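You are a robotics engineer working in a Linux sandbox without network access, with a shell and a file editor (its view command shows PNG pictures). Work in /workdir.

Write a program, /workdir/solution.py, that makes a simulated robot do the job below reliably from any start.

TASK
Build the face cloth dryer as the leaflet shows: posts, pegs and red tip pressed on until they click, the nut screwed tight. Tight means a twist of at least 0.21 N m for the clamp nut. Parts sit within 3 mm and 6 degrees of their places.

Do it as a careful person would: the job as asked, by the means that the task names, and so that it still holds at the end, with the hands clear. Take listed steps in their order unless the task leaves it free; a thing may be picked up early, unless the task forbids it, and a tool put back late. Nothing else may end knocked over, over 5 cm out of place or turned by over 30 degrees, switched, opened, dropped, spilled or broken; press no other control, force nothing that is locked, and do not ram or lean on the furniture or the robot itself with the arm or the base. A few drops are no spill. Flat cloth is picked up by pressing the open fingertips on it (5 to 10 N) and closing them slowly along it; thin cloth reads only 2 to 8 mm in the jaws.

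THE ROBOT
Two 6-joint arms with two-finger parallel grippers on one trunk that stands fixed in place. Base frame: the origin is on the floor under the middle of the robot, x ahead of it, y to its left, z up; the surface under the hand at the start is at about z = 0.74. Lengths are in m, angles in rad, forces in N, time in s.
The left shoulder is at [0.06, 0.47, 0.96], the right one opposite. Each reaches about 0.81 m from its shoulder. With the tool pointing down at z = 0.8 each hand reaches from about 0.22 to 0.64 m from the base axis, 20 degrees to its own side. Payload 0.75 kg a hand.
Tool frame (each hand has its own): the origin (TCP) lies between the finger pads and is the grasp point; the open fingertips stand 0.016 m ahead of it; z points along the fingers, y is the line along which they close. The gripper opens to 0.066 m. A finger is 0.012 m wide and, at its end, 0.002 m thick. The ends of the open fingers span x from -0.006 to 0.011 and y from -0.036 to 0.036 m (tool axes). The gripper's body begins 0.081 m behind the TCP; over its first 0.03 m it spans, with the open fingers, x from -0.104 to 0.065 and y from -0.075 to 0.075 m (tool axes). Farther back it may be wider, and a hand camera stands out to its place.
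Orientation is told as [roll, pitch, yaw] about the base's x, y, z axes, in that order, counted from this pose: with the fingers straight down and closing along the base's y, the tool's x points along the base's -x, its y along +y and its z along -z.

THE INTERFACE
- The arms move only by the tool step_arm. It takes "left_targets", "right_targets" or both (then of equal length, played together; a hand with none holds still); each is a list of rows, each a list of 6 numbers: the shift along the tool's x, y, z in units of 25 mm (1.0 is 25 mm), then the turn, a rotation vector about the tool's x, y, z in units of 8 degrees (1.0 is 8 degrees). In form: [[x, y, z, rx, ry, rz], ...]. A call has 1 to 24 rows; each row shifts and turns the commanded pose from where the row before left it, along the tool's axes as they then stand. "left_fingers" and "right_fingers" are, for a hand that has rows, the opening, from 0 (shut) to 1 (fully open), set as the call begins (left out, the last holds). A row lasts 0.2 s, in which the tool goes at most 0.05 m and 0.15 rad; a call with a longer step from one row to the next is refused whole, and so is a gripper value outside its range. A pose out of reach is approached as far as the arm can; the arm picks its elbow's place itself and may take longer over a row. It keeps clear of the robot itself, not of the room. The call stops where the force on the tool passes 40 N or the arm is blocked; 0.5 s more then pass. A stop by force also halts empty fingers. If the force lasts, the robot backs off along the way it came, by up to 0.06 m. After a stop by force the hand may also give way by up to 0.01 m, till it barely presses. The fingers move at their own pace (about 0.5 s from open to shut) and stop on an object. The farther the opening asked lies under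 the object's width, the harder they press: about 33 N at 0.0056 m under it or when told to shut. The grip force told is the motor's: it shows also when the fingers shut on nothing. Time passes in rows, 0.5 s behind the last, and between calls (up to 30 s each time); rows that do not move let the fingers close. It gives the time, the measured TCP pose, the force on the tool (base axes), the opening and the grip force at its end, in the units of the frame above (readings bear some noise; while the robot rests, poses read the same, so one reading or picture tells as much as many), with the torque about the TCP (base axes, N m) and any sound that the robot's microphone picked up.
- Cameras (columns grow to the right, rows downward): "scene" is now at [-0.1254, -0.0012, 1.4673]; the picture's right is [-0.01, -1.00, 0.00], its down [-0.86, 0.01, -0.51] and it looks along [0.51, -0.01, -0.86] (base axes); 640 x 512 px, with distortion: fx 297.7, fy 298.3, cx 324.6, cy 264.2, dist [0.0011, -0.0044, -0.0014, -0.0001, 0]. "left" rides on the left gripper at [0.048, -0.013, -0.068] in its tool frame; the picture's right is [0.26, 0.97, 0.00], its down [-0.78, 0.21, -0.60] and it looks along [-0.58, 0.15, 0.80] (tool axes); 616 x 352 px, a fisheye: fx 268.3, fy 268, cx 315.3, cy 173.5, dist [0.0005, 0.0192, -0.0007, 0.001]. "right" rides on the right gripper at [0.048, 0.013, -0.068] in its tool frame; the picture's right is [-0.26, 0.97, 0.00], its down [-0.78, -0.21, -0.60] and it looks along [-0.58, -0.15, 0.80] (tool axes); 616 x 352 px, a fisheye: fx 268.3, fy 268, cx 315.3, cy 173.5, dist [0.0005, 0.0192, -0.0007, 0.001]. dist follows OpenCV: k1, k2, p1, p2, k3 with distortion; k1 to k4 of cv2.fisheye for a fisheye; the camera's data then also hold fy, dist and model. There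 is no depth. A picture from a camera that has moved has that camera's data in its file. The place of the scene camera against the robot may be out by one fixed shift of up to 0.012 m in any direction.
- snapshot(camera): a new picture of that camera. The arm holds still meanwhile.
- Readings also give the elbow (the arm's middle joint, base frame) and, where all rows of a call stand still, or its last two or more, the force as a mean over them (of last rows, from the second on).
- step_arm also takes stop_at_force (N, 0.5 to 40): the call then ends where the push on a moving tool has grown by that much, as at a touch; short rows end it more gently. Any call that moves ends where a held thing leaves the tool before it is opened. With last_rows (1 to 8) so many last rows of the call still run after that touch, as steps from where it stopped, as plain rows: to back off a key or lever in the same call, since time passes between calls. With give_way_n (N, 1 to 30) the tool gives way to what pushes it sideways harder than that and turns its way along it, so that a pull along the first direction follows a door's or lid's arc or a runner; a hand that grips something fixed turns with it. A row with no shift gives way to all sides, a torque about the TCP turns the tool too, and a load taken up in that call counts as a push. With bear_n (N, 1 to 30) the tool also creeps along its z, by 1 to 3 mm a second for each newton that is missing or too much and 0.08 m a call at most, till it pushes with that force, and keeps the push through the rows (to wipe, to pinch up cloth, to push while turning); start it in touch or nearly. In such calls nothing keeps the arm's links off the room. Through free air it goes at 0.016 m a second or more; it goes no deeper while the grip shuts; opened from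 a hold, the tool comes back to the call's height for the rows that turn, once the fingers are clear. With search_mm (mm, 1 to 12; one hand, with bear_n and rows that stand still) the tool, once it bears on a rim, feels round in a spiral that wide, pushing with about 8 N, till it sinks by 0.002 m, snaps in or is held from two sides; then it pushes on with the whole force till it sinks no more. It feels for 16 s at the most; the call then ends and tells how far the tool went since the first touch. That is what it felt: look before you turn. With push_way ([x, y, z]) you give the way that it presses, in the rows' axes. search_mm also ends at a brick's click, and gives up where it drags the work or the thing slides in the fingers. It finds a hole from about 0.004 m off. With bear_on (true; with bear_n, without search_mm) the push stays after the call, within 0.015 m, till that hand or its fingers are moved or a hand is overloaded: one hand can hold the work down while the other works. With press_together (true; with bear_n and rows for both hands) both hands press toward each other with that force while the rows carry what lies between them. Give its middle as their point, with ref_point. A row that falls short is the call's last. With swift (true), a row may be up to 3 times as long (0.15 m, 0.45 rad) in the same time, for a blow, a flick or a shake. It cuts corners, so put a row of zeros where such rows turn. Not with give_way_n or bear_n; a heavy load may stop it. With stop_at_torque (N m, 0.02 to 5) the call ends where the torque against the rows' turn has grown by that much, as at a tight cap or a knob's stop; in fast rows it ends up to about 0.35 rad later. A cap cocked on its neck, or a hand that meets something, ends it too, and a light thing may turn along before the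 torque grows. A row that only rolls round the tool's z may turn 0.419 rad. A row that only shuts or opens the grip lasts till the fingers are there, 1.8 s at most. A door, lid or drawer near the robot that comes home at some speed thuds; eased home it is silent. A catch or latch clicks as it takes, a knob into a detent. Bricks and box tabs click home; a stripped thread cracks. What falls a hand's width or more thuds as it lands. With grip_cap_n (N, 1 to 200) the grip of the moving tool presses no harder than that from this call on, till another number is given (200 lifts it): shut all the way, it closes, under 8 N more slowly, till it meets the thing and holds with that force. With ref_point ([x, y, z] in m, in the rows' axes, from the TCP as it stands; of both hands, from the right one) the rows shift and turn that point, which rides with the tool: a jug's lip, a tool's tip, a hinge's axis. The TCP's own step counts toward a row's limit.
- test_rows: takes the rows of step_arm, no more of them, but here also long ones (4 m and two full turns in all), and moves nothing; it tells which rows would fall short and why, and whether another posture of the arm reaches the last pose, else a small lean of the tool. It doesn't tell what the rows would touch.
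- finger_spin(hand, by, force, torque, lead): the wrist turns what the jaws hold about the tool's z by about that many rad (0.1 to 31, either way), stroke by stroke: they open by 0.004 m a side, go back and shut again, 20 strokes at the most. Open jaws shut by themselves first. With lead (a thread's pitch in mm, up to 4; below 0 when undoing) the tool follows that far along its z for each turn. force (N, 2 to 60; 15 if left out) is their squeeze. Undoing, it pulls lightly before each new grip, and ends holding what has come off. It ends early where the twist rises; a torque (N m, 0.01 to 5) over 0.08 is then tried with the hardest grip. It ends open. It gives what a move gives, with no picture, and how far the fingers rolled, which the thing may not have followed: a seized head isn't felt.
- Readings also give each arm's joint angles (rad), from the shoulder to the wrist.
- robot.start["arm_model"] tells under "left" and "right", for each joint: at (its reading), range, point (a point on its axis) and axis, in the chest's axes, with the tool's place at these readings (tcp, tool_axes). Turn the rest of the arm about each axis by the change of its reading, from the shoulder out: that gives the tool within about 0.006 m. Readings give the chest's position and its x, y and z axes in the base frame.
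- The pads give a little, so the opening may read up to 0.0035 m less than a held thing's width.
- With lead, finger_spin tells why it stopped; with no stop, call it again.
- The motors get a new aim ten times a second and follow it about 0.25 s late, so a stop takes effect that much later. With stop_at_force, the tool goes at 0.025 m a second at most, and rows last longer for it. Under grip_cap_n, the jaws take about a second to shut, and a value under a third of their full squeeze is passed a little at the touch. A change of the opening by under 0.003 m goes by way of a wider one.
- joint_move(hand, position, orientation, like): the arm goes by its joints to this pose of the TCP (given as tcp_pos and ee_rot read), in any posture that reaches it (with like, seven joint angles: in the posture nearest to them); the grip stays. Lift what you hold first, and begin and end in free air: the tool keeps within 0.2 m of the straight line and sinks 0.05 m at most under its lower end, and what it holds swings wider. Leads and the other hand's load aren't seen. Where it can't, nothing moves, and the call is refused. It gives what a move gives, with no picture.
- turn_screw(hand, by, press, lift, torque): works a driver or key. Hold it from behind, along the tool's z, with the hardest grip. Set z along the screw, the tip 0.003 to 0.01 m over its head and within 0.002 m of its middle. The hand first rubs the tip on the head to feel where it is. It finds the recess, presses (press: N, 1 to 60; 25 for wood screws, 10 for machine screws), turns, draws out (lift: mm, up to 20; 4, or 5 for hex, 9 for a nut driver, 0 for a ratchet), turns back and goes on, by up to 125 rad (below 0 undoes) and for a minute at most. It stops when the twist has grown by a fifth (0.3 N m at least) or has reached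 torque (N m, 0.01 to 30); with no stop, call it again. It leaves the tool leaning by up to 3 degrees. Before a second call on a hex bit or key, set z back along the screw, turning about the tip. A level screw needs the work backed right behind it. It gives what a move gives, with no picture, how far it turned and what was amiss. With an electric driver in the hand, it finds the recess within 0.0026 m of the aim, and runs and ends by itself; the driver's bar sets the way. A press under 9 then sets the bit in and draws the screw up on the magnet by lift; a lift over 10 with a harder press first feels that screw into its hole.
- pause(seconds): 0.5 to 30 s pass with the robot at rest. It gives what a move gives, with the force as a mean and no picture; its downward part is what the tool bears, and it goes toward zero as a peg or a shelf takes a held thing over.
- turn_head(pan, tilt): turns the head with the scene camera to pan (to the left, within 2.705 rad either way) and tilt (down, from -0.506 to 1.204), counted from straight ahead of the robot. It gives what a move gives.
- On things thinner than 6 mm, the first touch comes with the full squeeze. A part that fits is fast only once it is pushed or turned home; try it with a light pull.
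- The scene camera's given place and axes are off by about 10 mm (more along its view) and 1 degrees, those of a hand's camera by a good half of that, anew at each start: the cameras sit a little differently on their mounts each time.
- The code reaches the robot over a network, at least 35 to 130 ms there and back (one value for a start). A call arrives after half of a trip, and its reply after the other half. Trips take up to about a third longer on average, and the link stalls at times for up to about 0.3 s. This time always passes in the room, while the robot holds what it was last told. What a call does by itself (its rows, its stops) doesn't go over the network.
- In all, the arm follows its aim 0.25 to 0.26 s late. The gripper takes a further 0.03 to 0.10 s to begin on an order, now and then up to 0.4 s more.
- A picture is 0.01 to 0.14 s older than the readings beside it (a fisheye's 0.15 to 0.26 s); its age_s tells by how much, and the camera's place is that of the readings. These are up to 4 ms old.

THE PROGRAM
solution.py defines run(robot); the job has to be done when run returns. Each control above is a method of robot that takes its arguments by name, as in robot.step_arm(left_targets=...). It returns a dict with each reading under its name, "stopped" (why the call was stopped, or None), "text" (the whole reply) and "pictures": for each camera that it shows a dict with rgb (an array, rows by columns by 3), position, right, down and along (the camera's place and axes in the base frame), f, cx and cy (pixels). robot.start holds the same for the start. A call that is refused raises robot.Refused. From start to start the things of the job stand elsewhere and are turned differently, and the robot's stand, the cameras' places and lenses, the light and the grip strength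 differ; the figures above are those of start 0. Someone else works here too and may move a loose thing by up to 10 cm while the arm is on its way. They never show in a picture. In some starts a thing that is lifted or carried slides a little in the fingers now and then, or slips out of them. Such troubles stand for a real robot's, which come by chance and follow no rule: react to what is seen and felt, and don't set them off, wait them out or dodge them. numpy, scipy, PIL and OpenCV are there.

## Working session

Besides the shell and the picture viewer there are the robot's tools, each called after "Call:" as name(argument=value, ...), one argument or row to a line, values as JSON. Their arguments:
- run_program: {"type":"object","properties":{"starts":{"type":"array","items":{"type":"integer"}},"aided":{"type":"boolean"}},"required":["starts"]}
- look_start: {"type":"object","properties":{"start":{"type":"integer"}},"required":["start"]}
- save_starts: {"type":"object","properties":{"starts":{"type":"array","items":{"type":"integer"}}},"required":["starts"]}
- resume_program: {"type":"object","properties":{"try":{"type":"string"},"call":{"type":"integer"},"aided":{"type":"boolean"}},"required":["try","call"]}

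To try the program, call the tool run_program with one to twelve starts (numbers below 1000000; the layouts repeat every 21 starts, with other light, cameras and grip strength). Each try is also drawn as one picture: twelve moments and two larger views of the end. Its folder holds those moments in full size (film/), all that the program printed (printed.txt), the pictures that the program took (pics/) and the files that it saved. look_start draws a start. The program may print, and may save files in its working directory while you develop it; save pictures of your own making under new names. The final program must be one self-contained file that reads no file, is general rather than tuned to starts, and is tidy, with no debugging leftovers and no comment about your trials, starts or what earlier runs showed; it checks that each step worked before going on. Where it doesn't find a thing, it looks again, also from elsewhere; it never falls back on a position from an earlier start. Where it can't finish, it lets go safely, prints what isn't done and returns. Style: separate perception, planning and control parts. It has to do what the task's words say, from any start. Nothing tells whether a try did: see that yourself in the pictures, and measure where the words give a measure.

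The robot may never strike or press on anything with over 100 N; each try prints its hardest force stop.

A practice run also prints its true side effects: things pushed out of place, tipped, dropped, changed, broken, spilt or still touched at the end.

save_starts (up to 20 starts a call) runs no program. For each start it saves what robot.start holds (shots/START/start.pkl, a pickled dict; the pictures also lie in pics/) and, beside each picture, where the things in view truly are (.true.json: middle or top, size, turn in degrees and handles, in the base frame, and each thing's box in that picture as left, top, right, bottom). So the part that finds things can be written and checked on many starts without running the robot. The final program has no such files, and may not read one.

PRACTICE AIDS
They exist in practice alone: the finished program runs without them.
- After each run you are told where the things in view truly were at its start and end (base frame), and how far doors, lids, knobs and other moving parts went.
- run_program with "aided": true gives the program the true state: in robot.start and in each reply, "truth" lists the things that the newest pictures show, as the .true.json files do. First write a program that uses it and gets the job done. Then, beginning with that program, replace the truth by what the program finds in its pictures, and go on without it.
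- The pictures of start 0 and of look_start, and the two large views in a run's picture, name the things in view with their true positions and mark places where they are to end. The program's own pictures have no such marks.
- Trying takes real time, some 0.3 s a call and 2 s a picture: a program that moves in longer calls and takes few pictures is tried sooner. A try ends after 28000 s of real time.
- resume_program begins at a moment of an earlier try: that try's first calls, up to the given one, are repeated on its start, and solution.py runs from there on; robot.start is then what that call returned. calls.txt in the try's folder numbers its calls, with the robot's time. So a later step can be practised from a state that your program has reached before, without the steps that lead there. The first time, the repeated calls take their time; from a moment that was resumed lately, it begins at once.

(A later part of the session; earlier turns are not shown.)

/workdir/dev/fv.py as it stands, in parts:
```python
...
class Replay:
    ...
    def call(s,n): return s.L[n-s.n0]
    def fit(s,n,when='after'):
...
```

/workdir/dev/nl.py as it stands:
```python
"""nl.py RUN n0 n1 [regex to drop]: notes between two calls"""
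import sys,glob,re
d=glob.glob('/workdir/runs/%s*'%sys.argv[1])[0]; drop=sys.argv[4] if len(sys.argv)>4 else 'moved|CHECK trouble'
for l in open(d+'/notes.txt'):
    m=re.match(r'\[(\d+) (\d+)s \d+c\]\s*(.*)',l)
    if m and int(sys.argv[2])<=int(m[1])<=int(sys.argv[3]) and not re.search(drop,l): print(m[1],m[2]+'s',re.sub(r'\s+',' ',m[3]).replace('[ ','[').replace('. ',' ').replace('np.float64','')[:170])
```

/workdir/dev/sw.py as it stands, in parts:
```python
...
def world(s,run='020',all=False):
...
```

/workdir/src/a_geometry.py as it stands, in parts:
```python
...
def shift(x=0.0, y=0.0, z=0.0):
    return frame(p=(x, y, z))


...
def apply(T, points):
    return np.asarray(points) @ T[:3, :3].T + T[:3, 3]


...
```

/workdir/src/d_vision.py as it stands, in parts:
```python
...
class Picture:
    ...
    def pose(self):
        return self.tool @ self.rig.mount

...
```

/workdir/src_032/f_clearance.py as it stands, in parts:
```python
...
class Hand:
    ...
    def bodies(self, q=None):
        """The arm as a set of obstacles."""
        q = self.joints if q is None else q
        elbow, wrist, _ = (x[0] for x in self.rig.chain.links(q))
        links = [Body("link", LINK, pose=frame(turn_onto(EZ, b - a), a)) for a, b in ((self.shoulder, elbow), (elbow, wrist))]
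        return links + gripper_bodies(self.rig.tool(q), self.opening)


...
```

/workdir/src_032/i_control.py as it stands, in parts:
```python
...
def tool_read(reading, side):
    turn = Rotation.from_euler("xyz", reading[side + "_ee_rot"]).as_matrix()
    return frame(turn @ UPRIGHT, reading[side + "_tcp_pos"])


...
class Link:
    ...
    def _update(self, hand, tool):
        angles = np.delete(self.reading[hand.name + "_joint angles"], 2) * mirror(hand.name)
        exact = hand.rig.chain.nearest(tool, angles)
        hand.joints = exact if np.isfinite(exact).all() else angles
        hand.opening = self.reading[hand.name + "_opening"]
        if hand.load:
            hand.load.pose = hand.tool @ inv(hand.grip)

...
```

```bash
cd /workdir/dev; cat > t129.py <<'EOF'
"""handover grips: taker's tool in the part's frame for the calls after a meet"""
from fv import *
np.set_printoptions(linewidth=200,suppress=True,precision=1)
for a in sys.argv[1:]:
    run,n=a.split(':'); n=int(n); R=Replay(run); f,pics,bodies=R.fit(n); part=bodies[0]; H=R.B.world.hands; giver=next(h for h in H if h.load); taker=giver.other; P=part.pose.copy(); grip=inv(P)@giver.tool; giver.grip=grip
    print(a,'giver',giver.name,'tip',apply(grip,FINGERTIP)/MM,'y',grip[:3,1],'z',grip[:3,2],'height %.2f'%P[2,3],'q',np.round(taker.joints,2).tolist())
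    for m in range(n+1,n+14):
        c=R.call(m); R.B.link.reading=c[2]
        if 'left_tcp_pos' not in c[2]: continue
        for h in H: R.B.link._update(h,shift(*-np.median(R.B.link.biases[h],0))@tool_read(c[2],h.name))
        G=inv(part.pose)@taker.tool
        print('  ',m,c[0],[k for k in c[1] if 'targets' in k or k=='hand'],'tip',apply(G,FINGERTIP)/MM,'y',np.round(G[:3,1],2).tolist(),'z',np.round(G[:3,2],2).tolist(),'open %.1f %.1f'%(taker.opening/MM,giver.opening/MM),'part moved',(part.pose-P)[:3,3]/MM,c[2].get('heard') or '')
EOF
python t129.py 032_start45:1021 032_start48:1087
```

```text
032_start45:1021 giver right tip [ 16.7  -0.8 -14.5] y [-1.  0.  0.] z [-0.  -0.9  0.5] height 1.18 q [-0.93, 0.25, 0.82, 0.22, 1.41, -2.31]
   1022 step_arm ['left_targets'] tip [ 7.7 10.1 16.2] y [1.0, -0.0, -0.0] z [-0.0, -0.71, -0.7] open 39.0 10.1 part moved [ 0.  -0.1 -0.9] 
   1023 joint_move ['hand'] tip [ 7.4 10.  16.3] y [1.0, -0.0, -0.0] z [-0.0, -0.71, -0.7] open 39.0 10.1 part moved [ 0.  -0.1 -1.2] 
   1024 joint_move ['hand'] tip [ 7.2 10.2 16.4] y [1.0, -0.0, -0.0] z [-0.0, -0.71, -0.7] open 39.0 10.1 part moved [ 0.1 -0.1 -1.4] 
   1025 step_arm ['left_targets'] tip [ 8.5 -1.7  6.8] y [1.0, 0.0, 0.01] z [0.0, -0.71, -0.7] open 39.0 10.1 part moved [ 0.2 -0.2 -1.7] 
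   1026 joint_move ['hand'] tip [3.7 3.5 9.4] y [1.0, -0.0, -0.01] z [-0.01, -0.71, -0.71] open 39.0 10.1 part moved [ 0.4 -0.2 -1.9] 
   1027 joint_move ['hand'] tip [ 4.7  3.  10.1] y [1.0, -0.0, -0.01] z [-0.0, -0.71, -0.7] open 39.0 10.1 part moved [ 0.4 -0.3 -2.1] 
   1028 step_arm ['left_targets'] tip [ 7.8  2.7 10.3] y [1.0, -0.01, -0.01] z [-0.01, -0.72, -0.7] open 29.1 10.1 part moved [ 3.3 -1.6 -3.7] 
   1029 step_arm ['right_targets'] tip [7.6 1.9 9.4] y [1.0, -0.01, -0.0] z [-0.0, -0.71, -0.7] open 0.3 20.2 part moved [ 2.6 -1.1 -3.6] thud, thud
   1030 step_arm ['left_targets'] tip [131.5 -81.1 426.9] y [0.01, -0.35, 0.94] z [-0.07, -0.94, -0.35] open 0.3 20.2 part moved [ 2.5 -1.3 -4.5] 
   1031 joint_move ['hand'] tip [131.8 -80.7 427.1] y [0.01, -0.35, 0.94] z [-0.07, -0.94, -0.34] open 0.3 20.2 part moved [ 2.6 -1.4 -4.7] 
   1032 step_arm ['right_targets'] tip [-925.8  -13.8   -0.9] y [-1.0, 0.01, -0.03] z [-0.02, -0.87, 0.49] open 0.3 20.2 part moved [-155.7 -495.8  -18.7] 
   1034 step_arm ['left_targets'] tip [-606.3 -281.2  244.5] y [0.21, -0.85, -0.48] z [-0.01, -0.5, 0.87] open 66.3 20.2 part moved [-156.1 -495.9  -19.9] 
032_start48:1087 giver right tip [ 12.7   6.1 -25.1] y [-1. -0. -0.] z [ 0.  -0.8  0.5] height 1.12 q [-0.76, 0.33, 1.11, -0.51, 0.76, -0.69]
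   1088 step_arm ['left_targets'] tip [ 5.3 -0.3 17.6] y [1.0, 0.0, -0.01] z [-0.01, -0.0, -1.0] open 39.6 9.0 part moved [ 0.3  0.3 -1. ] 
   1089 step_arm ['left_targets'] tip [ 5.6 -2.   5.8] y [1.0, -0.0, -0.0] z [-0.0, -0.0, -1.0] open 39.6 9.0 part moved [ 0.3  0.3 -1.3] 
   1090 joint_move ['hand'] tip [ 7.  -1.5  6.2] y [1.0, 0.0, 0.01] z [0.01, -0.0, -1.0] open 39.6 9.0 part moved [ 0.2  0.3 -1.4] 
   1091 joint_move ['hand'] tip [ 3.5 -2.4  7.5] y [1.0, -0.0, 0.0] z [0.0, -0.01, -1.0] open 39.6 9.0 part moved [ 0.1  0.2 -1.4] 
   1092 step_arm ['left_targets'] tip [ 6.3 -2.4  8.6] y [1.0, -0.0, -0.0] z [-0.0, -0.01, -1.0] open 29.5 9.0 part moved [ 0.9 -1.4 -0.5] 
   1093 step_arm ['right_targets'] tip [ 4.6 -2.5  7.6] y [1.0, -0.0, 0.0] z [0.0, -0.01, -1.0] open 29.5 19.0 part moved [-0.3 -0.5 -1.1] 
   1094 step_arm ['right_targets'] tip [  7.4 -36.7  28.9] y [1.0, -0.0, 0.0] z [0.0, -0.01, -1.0] open 29.5 19.0 part moved [-26.  -24.8 -20.7] 
   1095 step_arm ['left_targets'] tip [ 270.6 -122.   260.5] y [0.32, -0.48, 0.82] z [0.87, -0.19, -0.45] open 14.3 19.0 part moved [-26.3 -25.1 -20.4] 
   1096 step_arm ['left_targets'] tip [265.7  22.5 525. ] y [0.55, -0.2, 0.81] z [0.72, -0.37, -0.58] open 14.3 19.0 part moved [-26.4 -25.4 -20.2] 
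   1097 step_arm ['right_targets'] tip [-442.4  296.9  557.6] y [-0.61, 0.06, 0.79] z [0.68, -0.48, 0.56] open 14.3 19.0 part moved [  67.7 -192.1   30.1] 
   1098 joint_move ['hand'] tip [-571.4  287.4  493.4] y [-0.76, 0.07, 0.64] z [0.52, -0.52, 0.68] open 14.3 19.0 part moved [  50.3 -236.2   34.2] 
   1099 step_arm ['right_targets'] tip [-930.5  -45.6    6.3] y [-1.0, -0.03, -0.05] z [-0.0, -0.83, 0.55] open 14.3 19.0 part moved [-184.1 -393.3   35.1] 
```

```bash
cd /workdir/dev; python nl.py 032_start48 1085 1125 | cut -c1-220; grep -h "slipped out" -B3 -A2 ../runs/03[012]_*/notes.txt | grep -v "joint_move\|RESULT" | cut -c1-230 | head -70
```

```text
1087 1772s meet peg 0.58 [9 4.2 0.6 0.6 0.1 -2.6]
1092 1778s grip peg left miss [-2.1 -2.8 -2.8] width 29.5/30.3
1094 1781s direct 0.13 handover 2.09
1095 1784s !! trying again: the peg slipped out of the left hand
1100 1793s dryer [8.7 8.6 0 -0 0 1.3] 0.3880435427455975 ((0.7601144098537845), 2981)
1100 1793s board board 0.002149635951997131 ((0.8829463281544898), 431) ((0.8344738495082937), 432)
1100 1793s board rack 0.003220376114495882 ((0.6732285506731791), 1449) ((0.6055968306573057), 1449)
1100 1793s search ['peg'] [0.392 0.171] [0.672 0.451]
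1101 1799s step_arm ['heard: thud, thud, thud, thud']
1112 1821s search ['peg'] [0.261 -0.622] [0.742 0.627]
[1086 1858s 197c]   joint [0.67 0.75] [ 0.1  0.2 -0.   0.1  0.1  0.8] astray [ -0.1  -0.1  -0.9  -1.2   0.2 -31.3]
[1088 1861s 197c]   regrip [-0.2 -0.9  0.7 -0.   0.7  0. ] 31.6
[1090 1864s 197c]       step_arm ['stopped in row 5 (right hand): the held thing left the tool; the commanded pose is now the measured one']
[1091 1866s 197c] !! the nut slipped out of the right hand
[1096 1869s 197c]   fits [0.72 0.7 ] [0.74 0.68]
[1096 1869s 197c]   moved [ 0.7  0.1 -4.   0.8  0.1  1.3]
--
[441 717s 117c]   direct inf handover 1.61
[442 720s 117c]       step_arm ['stopped in row 12 (right hand): the held thing left the tool; the commanded pose is now the measured one']
[442 720s 117c] CHECK trouble442
[442 720s 117c] !! trying again: the arm slipped out of the right hand
[446 729s 117c]  board board 0.000898258803487928 (np.float64(0.8938025248846788), 435) (np.float64(0.9006061404274709), 435)
[446 729s 117c]  board rack 0.0013212709371959175 (np.float64(0.8071870672747057), 1449) (np.float64(0.766972563202671), 1449)
--
[772 1198s 148c]   regrip [-0.   0.7  1.8 -0.1 -0.1  0. ] 30.8
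[774 1202s 148c]       step_arm ['stopped in row 10 (left hand): the torque grew by the amount asked; the commanded pose is now the measured one']
[774 1202s 148c]   STROKE stopped in row 10 (left hand): the torque grew by the amount asked; the commanded pose is now the measured one 1.1948633944633906 [  0.3  -6.4  -0.3   0.1   0.1 -51.3] [-0.27, -0.04, -0.28]
[778 1212s 148c] !! the nut slipped out of the left hand
[782 1215s 149c]   fits [0.66 0.71] [0.65 0.74]
[782 1215s 149c]   moved [-0.7  0.6 -3.2 -0.3 -0.6 -0.9]
--
[826 1335s 185c]   joint [0.75 0.74] [-0.3  0.2 -0.5  0.1  0.1  0. ] astray [ 0.2  0.4  0.4  1.4 -0.9  4.5]
[828 1338s 185c]   regrip [ 0.2  0.4  0.5 -0.1  0.5  0.3] 31.0
[830 1343s 185c]       step_arm ['stopped in row 12 (right hand): the held thing left the tool; the commanded pose is now the measured one']
[831 1345s 185c] !! the nut slipped out of the right hand
[836 1348s 186c]   fits [0.78 0.75] [0.79 0.73]
[836 1348s 186c]   moved [ 0.4 -0.2 -2.7  1.3  0.4  0.8]
--
[810 1330s 166c]   moved [ 1.7  0.5  1.1 -0.1 -0.  -0.1]
[810 1330s 166c]   joint [0.65 0.77] [ 0.3  0.9 -0.3  0.5 -0.2 -0.5] astray [  0.1   0.1   0.9  -3.7   0.3 105.6]
[815 1336s 166c]   regrip [ 0.4 -0.1 -0.5  0.1  0.   0. ] 31.2
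[818 1343s 166c] !! the nut slipped out of the left hand
[822 1345s 167c]   fits [0.7  0.78] [0.67 0.77]
[822 1345s 167c]   moved [-0.4 -0.3 -2.7 -1.6  0.2 -2.1]
--
[829 1358s 167c]   STROKE stopped in row 2 (left hand): the torque grew by the amount asked; the commanded pose is now the measured one -0.1544751393073602 [-1.8 -0.7 -0.2 -0.3  0.  -7.6] [0.09, -0.15, -0.16]
[832 1367s 167c]   slow 0.30511787303242216 [-0.1, 0.28, 0.35]
[833 1372s 167c]   slow 0.8012360928910692 [0.12, 0.35, 0.41]
[835 1380s 167c] !! the nut slipped out of the left hand
[839 1382s 167c]   fits [0.72 0.84] [0.71 0.76]
[839 1382s 167c]   moved [ 1.7 -0.2 -2.1 -0.2  0.1 -1.7]
--
[844 1392s 167c]       step_arm ['stopped in row 2 (left hand): the torque grew by the amount asked; the commanded pose is now the measured one']
[844 1392s 167c]   STROKE stopped in row 2 (left hand): the torque grew by the amount asked; the commanded pose is now the measured one -0.21888719978346652 [-2.4 -0.6 -0.7 -0.1  0.4 -2.8] [-0.06, 0.05, 0.04]
[847 1400s 167c]       step_arm ['stopped in row 18 (left hand): the held thing left the tool; the commanded pose is now the measured one']
[848 1401s 167c] !! the nut slipped out of the left hand
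[853 1404s 168c]   fits [0.71 0.43] [0.47 0.39]
[853 1404s 168c]   moved [16.6  0.5 -3.   1.1  3.2  0. ]
--
[1028 1660s 220c]   grip peg left miss [ 0.2 -1.9 -2.8] width 29.1/30.3
[1029 1661s 220c]       step_arm ['heard: thud, thud', 'stopped in row 1 (left hand): the held thing left the tool; the commanded pose is now the measured one']
[1029 1661s 220c] CHECK trouble1029
[1029 1661s 220c] !! trying again: the peg slipped out of the left hand
[1033 1669s 223c]  dryer [ 0.2 -2.7 -0.   0.  -0.   0.6] 0.5356150348648071 (np.float64(0.7874843756347099), 3258)
[1033 1669s 223c]  board board 0.001443262371222498 (np.float64(0.9454601904802382), 486) (np.float64(0.9523772177651458), 486)
--
[430 681s 105c]   direct inf handover 2.50
[432 689s 106c]       step_arm ['heard: thud', 'stopped in row 10 (right hand): the held thing left the tool; the commanded pose is now the measured one']
[432 689s 106c] CHECK trouble432
[432 689s 106c] !! trying again: the arm slipped out of the right hand
[435 694s 107c]  dryer [ 2.5  2.2  0.  -0.   0.  -0.1] 0.5539241921662673 (np.float64(0.768892006494281), 1873)
[435 694s 107c]  board board 0.0011937554518818283 (np.float64(0.9590758488130382), 486) (np.float64(0.964533791677204), 486)
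--
[408 662s 109c]   direct 0.39 handover 2.43
[411 670s 112c]       step_arm ['heard: thud', 'stopped in row 7 (left hand): the held thing left the tool; the commanded pose is now the measured one']
[411 670s 112c] CHECK trouble411
[411 670s 112c] !! trying again: the arm slipped out of the left hand
[415 678s 113c]  dryer [-1.2  0.8  0.1  0.   0.   0.4] 0.7798196202871184 (np.float64(0.8438839967529257), 2048)
[415 678s 113c]  board board 0.0020520163928348656 (np.float64(0.8901047346089228), 442) (np.float64(0.8572284016479075), 441)
--
```

```bash
cd /workdir/dev; python - <<'EOF'
import re,glob,numpy as np
n=0
for f in sorted(glob.glob('/workdir/runs/03[012]_*/notes.txt')):
    L=open(f).read().split('\n'); tag=f.split('/')[3][:3]+'_'+f.split('/')[3][9:]
    for i,l in enumerate(L):
        g=re.search(r'\[(\d+) .*grip ([\w ]+) (left|right) miss \[(.*)\] width ([\d.]+)/([\d.]+)',l)
        if not g: continue
        n+=1; w,W=float(g.group(5)),float(g.group(6))
        if w>W+1.8 or w<W-3:
            after=[x.split(']',1)[1].strip()[:58] for x in L[i+1:i+7] if re.search('!!|thud| meet | joint \[| look ',x)][:2]
            print(tag,g.group(1),g.group(2),g.group(4),w,W,after)
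print(n)
EOF
python nl.py 032_start49 1180 1500 'moved|fits|push|hover|touch|board|crown' | cut -c1-170 | head -90
```

```text
031_17 1068 peg  0.6 -4.8 -1.9 9.4 14.1 ['meet peg 0.58 [ 0.4 -0.9 -0.  -5.1  1.9  4.6]', 'meet peg 0.57 [ 0.6  0.5 -0.2  3.2  1.3  4.6]']
031_22 860 nut  0.2  0.4 -4.6 0.0 31.0 ['!! the fingers missed the nut', 'joint [0.67 0.43] [13.1  2.5  2.8  0.2  0.6 -1.2] astray [']
032_44 463 arm -1.5 -0.8 -6.  0.1 8.6 ['!! trying again: the fingers missed the arm', 'meet arm 0.88 [ 4.7 -3.9  4.1 -2.2  0.5  0.9]']
032_44 481 arm -2.9  2.  -0.2 0.0 8.6 ['!! trying again: the fingers missed the arm', 'meet arm 0.68 [-1.6 -1.6 -1.9  2.  -1.8  3.7]']
032_46 529 arm -0.6  1.3  1.5 0.0 8.6 ['!! trying again: the fingers missed the arm', 'meet arm 0.20 [-0.6 -8.1  5.4  5.8 63.5 64.8]']
032_47 883 peg -0.7 -3.   1.5 0.0 30.3 ['!! trying again: the fingers missed the peg', '!! a view is left out: there is no free way for the left a']
032_48 394 arm -0.4 -0.4 -0.5 0.1 8.6 ['!! trying again: the fingers missed the arm', 'meet arm 0.68 [ 5.5  5.9  4.2 -1.1 -0.3  0.4]']
032_49 496 arm  1.4 -0.1 -1.  0.1 8.6 ['!! trying again: the fingers missed the arm', 'meet arm 0.61 [ 0.6  1.  -0.1 -1.6  2.1 -0.4]']
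032_49 506 arm  0.8 -0.3 -0.6 0.0 8.6 ['!! trying again: the fingers missed the arm', 'meet arm 0.60 [ 0.4  2.5 -3.6 -2.7 -2.  -2.1]']
032_49 1220 peg -0.  -1.3 -0.9 23.8 15.0 ['!! trying again: the peg slipped out of the right hand']
032_54 1323 peg 1.  0.4 0.4 9.8 12.9 ['meet peg 0.60 [ 0.3 -2.8  2.7  7.3 -3.4 -7.6]', 'meet peg 0.60 [ 1.6 -5.   3.4 -0.8  0.9 -1.4]']
032_57 569 arm -1.  -0.5  0.2 0.3 8.6 ['!! trying again: the fingers missed the arm']
679
1184 2001s meet peg 0.71 [1.6 0.2 0.6 0.4 1.2 -0.2]
1189 2007s grip peg right miss [0.5 -0.7 -0.3] width 29.3/30.3
1191 2010s direct 0.22 handover inf
1199 2022s joint [0.65 0.63] [-0.2 0.1 0.3 0 -0 0.5] astray [2.7 0.8 32 -0.3 0.3 0.1]
1202 2025s joint [0.69 0.65] [0 1.4 0.4 0.4 0.6 0.2] astray [2 0 16.7 1 -0.7 0.3]
1207 2035s step_arm ['heard: snap']
1212 2039s joint [0.76 0.62] [0.3 0.6 1.3 -0.3 0.5 -0.6] astray [-0 -0.1 -0.2 -0.1 -0.4 0.9]
1212 2039s RESULT peg clicks 1 [-0 -0.1 -0.2 -0.1 -0.4 0.9]
1212 2039s CHECK peg5
1212 2039s pick peg 4.60 right [[inf, 0.63], [1.81, 0.63], [1.81, 0.63], [1.81, 0.63]]
1217 2052s look peg 0.84 [-1.1 0.9 0.8 1.7 1.7 -1.7]
1220 2057s grip peg right miss [-0 -1.3 -0.9] width 23.8/15.0
1221 2059s step_arm ['stopped in row 5 (right hand): the held thing left the tool; the commanded pose is now the measured one']
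1221 2059s CHECK trouble1221
1221 2059s !! trying again: the peg slipped out of the right hand
1229 2074s dryer [-0.9 -0.2 -0 -0 0 0.2] 0.7625448347391977 ((0.7703094605253378), 3777)
1256 2127s pick peg inf None [[inf, 0.63], [1.81, 0.63], [1.81, 0.63], [1.81, 0.63]]
1259 2137s look peg 0.82 [0.5 0.7 0.1 -1.5 -0.6 -0.3]
1259 2137s drag peg [0.629 -0.214 0.746] [-0.09 0 0 ] [0.323 1.018 1.046 0.465 0.562 -1.403]
1263 2143s pressed [-1 -0.8 -4.7 0 -0.1 0.4]
1264 2147s dragged [-89 -7 -4.1 -0.2 -0.5 0.1]
1268 2154s dryer [-1 -0.2 -0 -0 0 0.3] 0.7579313907341194 ((0.7641550520780883), 3778)
1268 2154s search ['peg'] [0.444 -0.354] [0.724 -0.074]
1287 2201s pick peg inf None [[inf, 0.63], [1.81, 0.63], [1.81, 0.63], [1.81, 0.63]]
1290 2209s look peg 0.77 [0.1 0.1 -0.4 -2.8 -0.7 0.6]
1290 2209s drag peg [0.56 -0.212 0.746] [-0.029 -0.008 0 ] [0.314 0.866 1.396 0.943 0.57 -2.153]
1293 2214s pressed [0.2 -0.7 -1.2 -0.2 -0.2 0.6]
1294 2216s dragged [-28.7 -10.3 -0.6 -0.4 -0.2 0.5]
1298 2224s dryer [-1 -0.2 -0 -0 0 0.3] 0.763515203929441 ((0.7688610809207885), 3754)
1298 2224s search ['peg'] [0.405 -0.356] [0.685 -0.076]
1311 2262s pick peg inf None [[inf, 0.63], [1.81, 0.63], [1.81, 0.63], [1.81, 0.63]]
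1314 2270s look peg 0.69 [-0 0.4 0.1 -1.8 -0.8 -0.2]
1314 2270s drag peg [0.529 -0.221 0.746] [-0.03 0 0 ] [0.323 0.819 1.401 0.603 0.714 -1.15 ]
1318 2275s pressed [-2.2 -1.1 -4.4 -0.2 0.6 0.3]
1319 2278s dragged [-30.5 -7.1 -4.5 -0.2 0.6 0 ]
1323 2284s dryer [-1 -0.2 -0 -0 0 0.2] 0.7614025554385437 ((0.7736952581864568), 3777)
1323 2284s search ['peg'] [0.374 -0.361] [0.654 -0.081]
1338 2325s pick peg inf None [[inf, 0.63], [1.81, 0.63], [1.81, 0.63], [1.81, 0.63]]
1338 2325s CHECK trouble1338
1338 2325s !! trying again: there is no free way for the right arm
1339 2325s dryer [-1.1 -0.2 -0 -0 0 0.3] 0.7582168249590195 ((0.7725422301252807), 3778)
1339 2325s pick peg inf None [[inf, 0.63], [1.81, 0.63], [1.81, 0.63], [1.81, 0.63]]
1339 2325s CHECK trouble1339
1339 2325s !! trying again: there is no free way for the right arm
1340 2325s dryer [-1 -0.2 -0 -0 0 0.3] 0.7578275842356813 ((0.7720805364684266), 3753)
1340 2325s pick peg inf None [[inf, 0.63], [1.81, 0.63], [1.81, 0.63], [1.81, 0.63]]
1340 2325s CHECK trouble1340
1340 2325s !! trying again: there is no free way for the right arm
1341 2325s dryer [-1 -0.2 -0 -0 0 0.3] 0.7565696945473959 ((0.7702435901490484), 3778)
1341 2325s pick peg inf None [[inf, 0.63], [1.81, 0.63], [1.81, 0.63], [1.81, 0.63]]
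1345 2435s look peg 0.81 [-0.5 1.2 -0 -0.4 -0.6 -0.1]
1345 2435s drag peg [0.518 -0.215 0.746] [0.03 0 0 ] [0.393 0.625 1.839 0.951 0.45 -1.723]
1350 2442s pressed [-1.3 -0.1 -2.8 0.1 0.1 0.2]
1351 2444s dragged [23.6 2.1 -3.8 0.2 0.9 1 ]
1355 2455s dryer [-1 -0.2 -0 -0 0 0.2] 0.7720719483287831 ((0.7707730234439966), 3777)
1381 2503s pick peg inf None [[inf, 0.63], [1.81, 0.63], [1.81, 0.63], [1.81, 0.63]]
1384 2512s look peg 0.56 [0.4 0.6 0.2 -0.3 0.9 -1.1]
1384 2512s CHECK trouble1384
1384 2512s !! trying again: the peg is not where it was seen
1387 2518s dryer [-1 -0.2 -0 -0 0 0.2] 0.7668327812997638 ((0.7703229527406255), 3777)
1387 2518s search ['peg'] [0.393 -0.366] [0.673 -0.086]
1399 2548s pick peg inf None [[inf, 0.63], [1.81, 0.63], [1.81, 0.63], [1.81, 0.63]]
1402 2556s look peg 0.75 [0.1 0.9 0.2 -1.3 -0.4 -0.4]
1402 2556s drag peg [0.533 -0.225 0.746] [-0.078 -0.045 0 ] [0.344 0.733 1.678 1.169 0.413 -1.913]
1405 2560s pressed [-0.2 -1.2 0.7 -0.2 -0.5 0.2]
1406 2565s dragged [-81.1 -48.4 0 -0.4 -0.2 0.3]
1411 2578s dryer [-1 -0.2 -0 -0 0 0.2] 0.7618365115786847 ((0.7694337460952506), 3777)
1411 2578s search ['peg'] [0.354 -0.388] [0.634 -0.108]
1435 2627s pick peg inf None [[inf, 0.63], [1.81, 0.63], [1.81, 0.63], [1.81, 0.63]]
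1440 2636s look peg 0.27 [-0.6 -6 10.6 44.7 -5.6 -0.6]
1440 2636s CHECK trouble1440
1440 2636s !! trying again: the peg is not where it was seen
1444 2643s !! not done: peg (1 to go)<stdin>:10: SyntaxWarning: invalid escape sequence '\['
```

```bash
cd /workdir/dev; sed -n 268,297p ../src/k_task.py; grep -h "tidy\|ferry\|foot \|drag \|site" ../runs/032_start49/notes.txt | head -20 | cut -c1-200; grep -h " pick peg" ../runs/032_start49/notes.txt | head -8 | cut -c1-60; cat t98.py | head -30; grep -h " pick " ../runs/03[12]_*/notes.txt | awk '{n=$5; c=$6; if (c+0>3.5||c=="inf") print n,c}' | sort | uniq -c | sort -k2,2 -k3,3n | head -50
```

```text
                return

    def place_foot(self):
        """Slide the foot to where both hands can work on it, once the way is clear."""
        world, foot = self.world, self.world.foot
        slides = 0
        for attempt in range(8):
            site = self.planner.foot_site(0.3 + 0.2 * slides) if attempt < 7 else foot.pose[:3, 3]
            note("site", site, "from", foot.pose[:3, 3], [round(float(h.reach(site)), 3) for h in world.hands])
            way = (site - foot.pose[:3, 3]) * [1, 1, 0]
            lane = [foot.moved(shift(*way * share) @ foot.pose) for share in np.linspace(0.1, 1, 10)]
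            there = np.linalg.norm(way) < 5 * MM
            if there or not attempt or any(in_lane(part, lane) for part in world.loose()):
                for part in world.loose():
                    self.tidy(part, world.finished(site), lane)
            if there:
                return
            if not any(in_lane(part, lane) for part in world.loose()):
                self.slide_foot(way)
                slides += 1

    def slide_foot(self, way):
        foot, best = self.world.foot, (np.inf,)
        for hand in self.world.hands:
            choices = self.planner.pickings(hand, foot)
            costs, postures = choices.costs + foot.kind.flaws, choices.postures
            for share in np.linspace(0.1, 1, 10):
                ends = shift(*way * share) @ choices.poses @ foot.kind.grips
                postures, before = hand.nearest(ends, postures), postures
                costs += np.where(np.abs(postures - before).max(1) < 0.4, 0.15 * hand.strain(postures), np.inf)
[43 84s 40c] site [ 0.401 -0.14   0.74 ] from [ 0.558 -0.038  0.739] [0.698, 0.475]
[43 84s 40c]  tidy dish [0.63  0.315 0.756] later 1.0
[43 84s 45c]  tidy arm [ 0.372 -0.173  0.745] lane
[56 133s 47c]  tidy arm [ 0.592 -0.18   0.744] later 2.0
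[72 162s 49c]  tidy cover [0.532 0.112 0.756] later inf
[90 188s 50c]  tidy nut [0.409 0.438 0.747] later inf
[90 188s 55c]   ferry 0.12 + 0.00
[107 226s 57c]  tidy nut [ 0.353 -0.06   0.747] lane
[123 256s 59c]  tidy red tip [ 0.422 -0.035  0.747] lane
[141 287s 62c]   look foot 0.91 [-0.2  0.8  0.6  0.2 -0.3  6.9]
[144 291s 62c]   grip foot right miss [0.  0.1 0.5] width 29.2/29.2
[151 301s 62c]   foot 0.93 [ 0.408 -0.141  0.741]
[151 301s 62c] site [ 0.408 -0.141  0.741] from [ 0.408 -0.141  0.741] [0.703, 0.479]
[151 301s 63c]  tidy dish [0.63  0.315 0.756] later 1.1
[1259 2137s 254c]   drag peg [ 0.629 -0.214  0.746] [-0.09  0.    0.  ] [ 0.323  1.018  1.046  0.465  0.562 -1.403]
[1290 2209s 261c]   drag peg [ 0.56  -0.212  0.746] [-0.029 -0.008  0.   ] [ 0.314  0.866  1.396  0.943  0.57  -2.153]
[1314 2270s 268c]   drag peg [ 0.529 -0.221  0.746] [-0.03  0.    0.  ] [ 0.323  0.819  1.401  0.603  0.714 -1.15 ]
[1345 2435s 448c]   drag peg [ 0.518 -0.215  0.746] [0.03 0.   0.  ] [ 0.393  0.625  1.839  0.951  0.45  -1.723]
[1402 2556s 465c]   drag peg [ 0.533 -0.225  0.746] [-0.078 -0.045  0.   ] [ 0.344  0.733  1.678  1.169  0.413 -1.913]
[960 1616s 202c]  pick peg 1.05 right [[0.54, 0.24], [0.54, 
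[990 1662s 210c]  pick peg 1.49 right [[0.54, 0.23], [0.54, 
[1030 1721s 215c]  pick peg 1.78 right [[0.57, 0.23], [0.57,
[1073 1797s 221c]  pick peg 2.18 right [[inf, 0.23], [1.15, 
[1092 1849s 227c]  pick peg 2.19 right [[inf, 0.23], [1.15, 
[1152 1944s 234c]  pick peg 2.42 right [[inf, 0.26], [1.18, 
[1212 2039s 242c]  pick peg 4.60 right [[inf, 0.63], [1.81, 
[1256 2127s 253c]  pick peg inf None [[inf, 0.63], [1.81, 0.
from t97 import *
def probe(B,part):
    t=time.time(); r=B.planner.dragging(part)
    if r is None: print(part.name,part.middle,'none',B.planner._drag_ways(part)); return topview(B)
    h,q,T,way=r; anyhow={h:np.zeros(len(part.kind.grips)) for h in B.world.hands}
    print(part.name,part.middle,part.pose[:3,2],h.name,q,'z',T[:3,2],'x',T[:3,0],'tip',apply(T,FINGERTIP)-part.middle,'way',way,'pick after %.2f'%B.planner.best_pick([part],anyhow,[shift(*way)@part.pose])[0],'%.1fs'%(time.time()-t))
for d,t,name,at in (('v','w1','arm',(.686,.105)),('v','w10','arm',(.73,-.22)),('v','w12','hub',(.75,-.55)),('v','w12','peg',(.75,-.55)),('v','w8','peg',(.637,-.188)),('runs/031_start19','survey','peg',(.724,-.331)),('runs/031_start17','survey','peg',(.648,-.108)),('runs/031_start16','survey','peg',(.673,-.192))):
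    B=offline('/workdir/'+d,t); probe(B,min([p for p in B.world.parts[name] if p.pose is not None],key=lambda p:np.linalg.norm(p.middle[:2]-at)))
      1 arm 3.77
      1 arm 3.84
      1 arm 3.87
      1 arm 3.89
      1 arm 3.93
      1 arm 4.33
      2 arm 4.37
      1 arm 4.43
      1 arm 4.46
      1 arm 4.47
      1 arm 4.48
      1 arm 4.52
      1 arm 4.65
      1 arm 5.04
      1 arm 6.17
      1 hub inf
     50 nut inf
     19 peg inf
      1 peg 3.52
      1 peg 3.60
      1 peg 3.74
      1 peg 4.16
      1 peg 4.60
      1 peg 5.04
      1 peg 5.73
      1 peg 6.44
```

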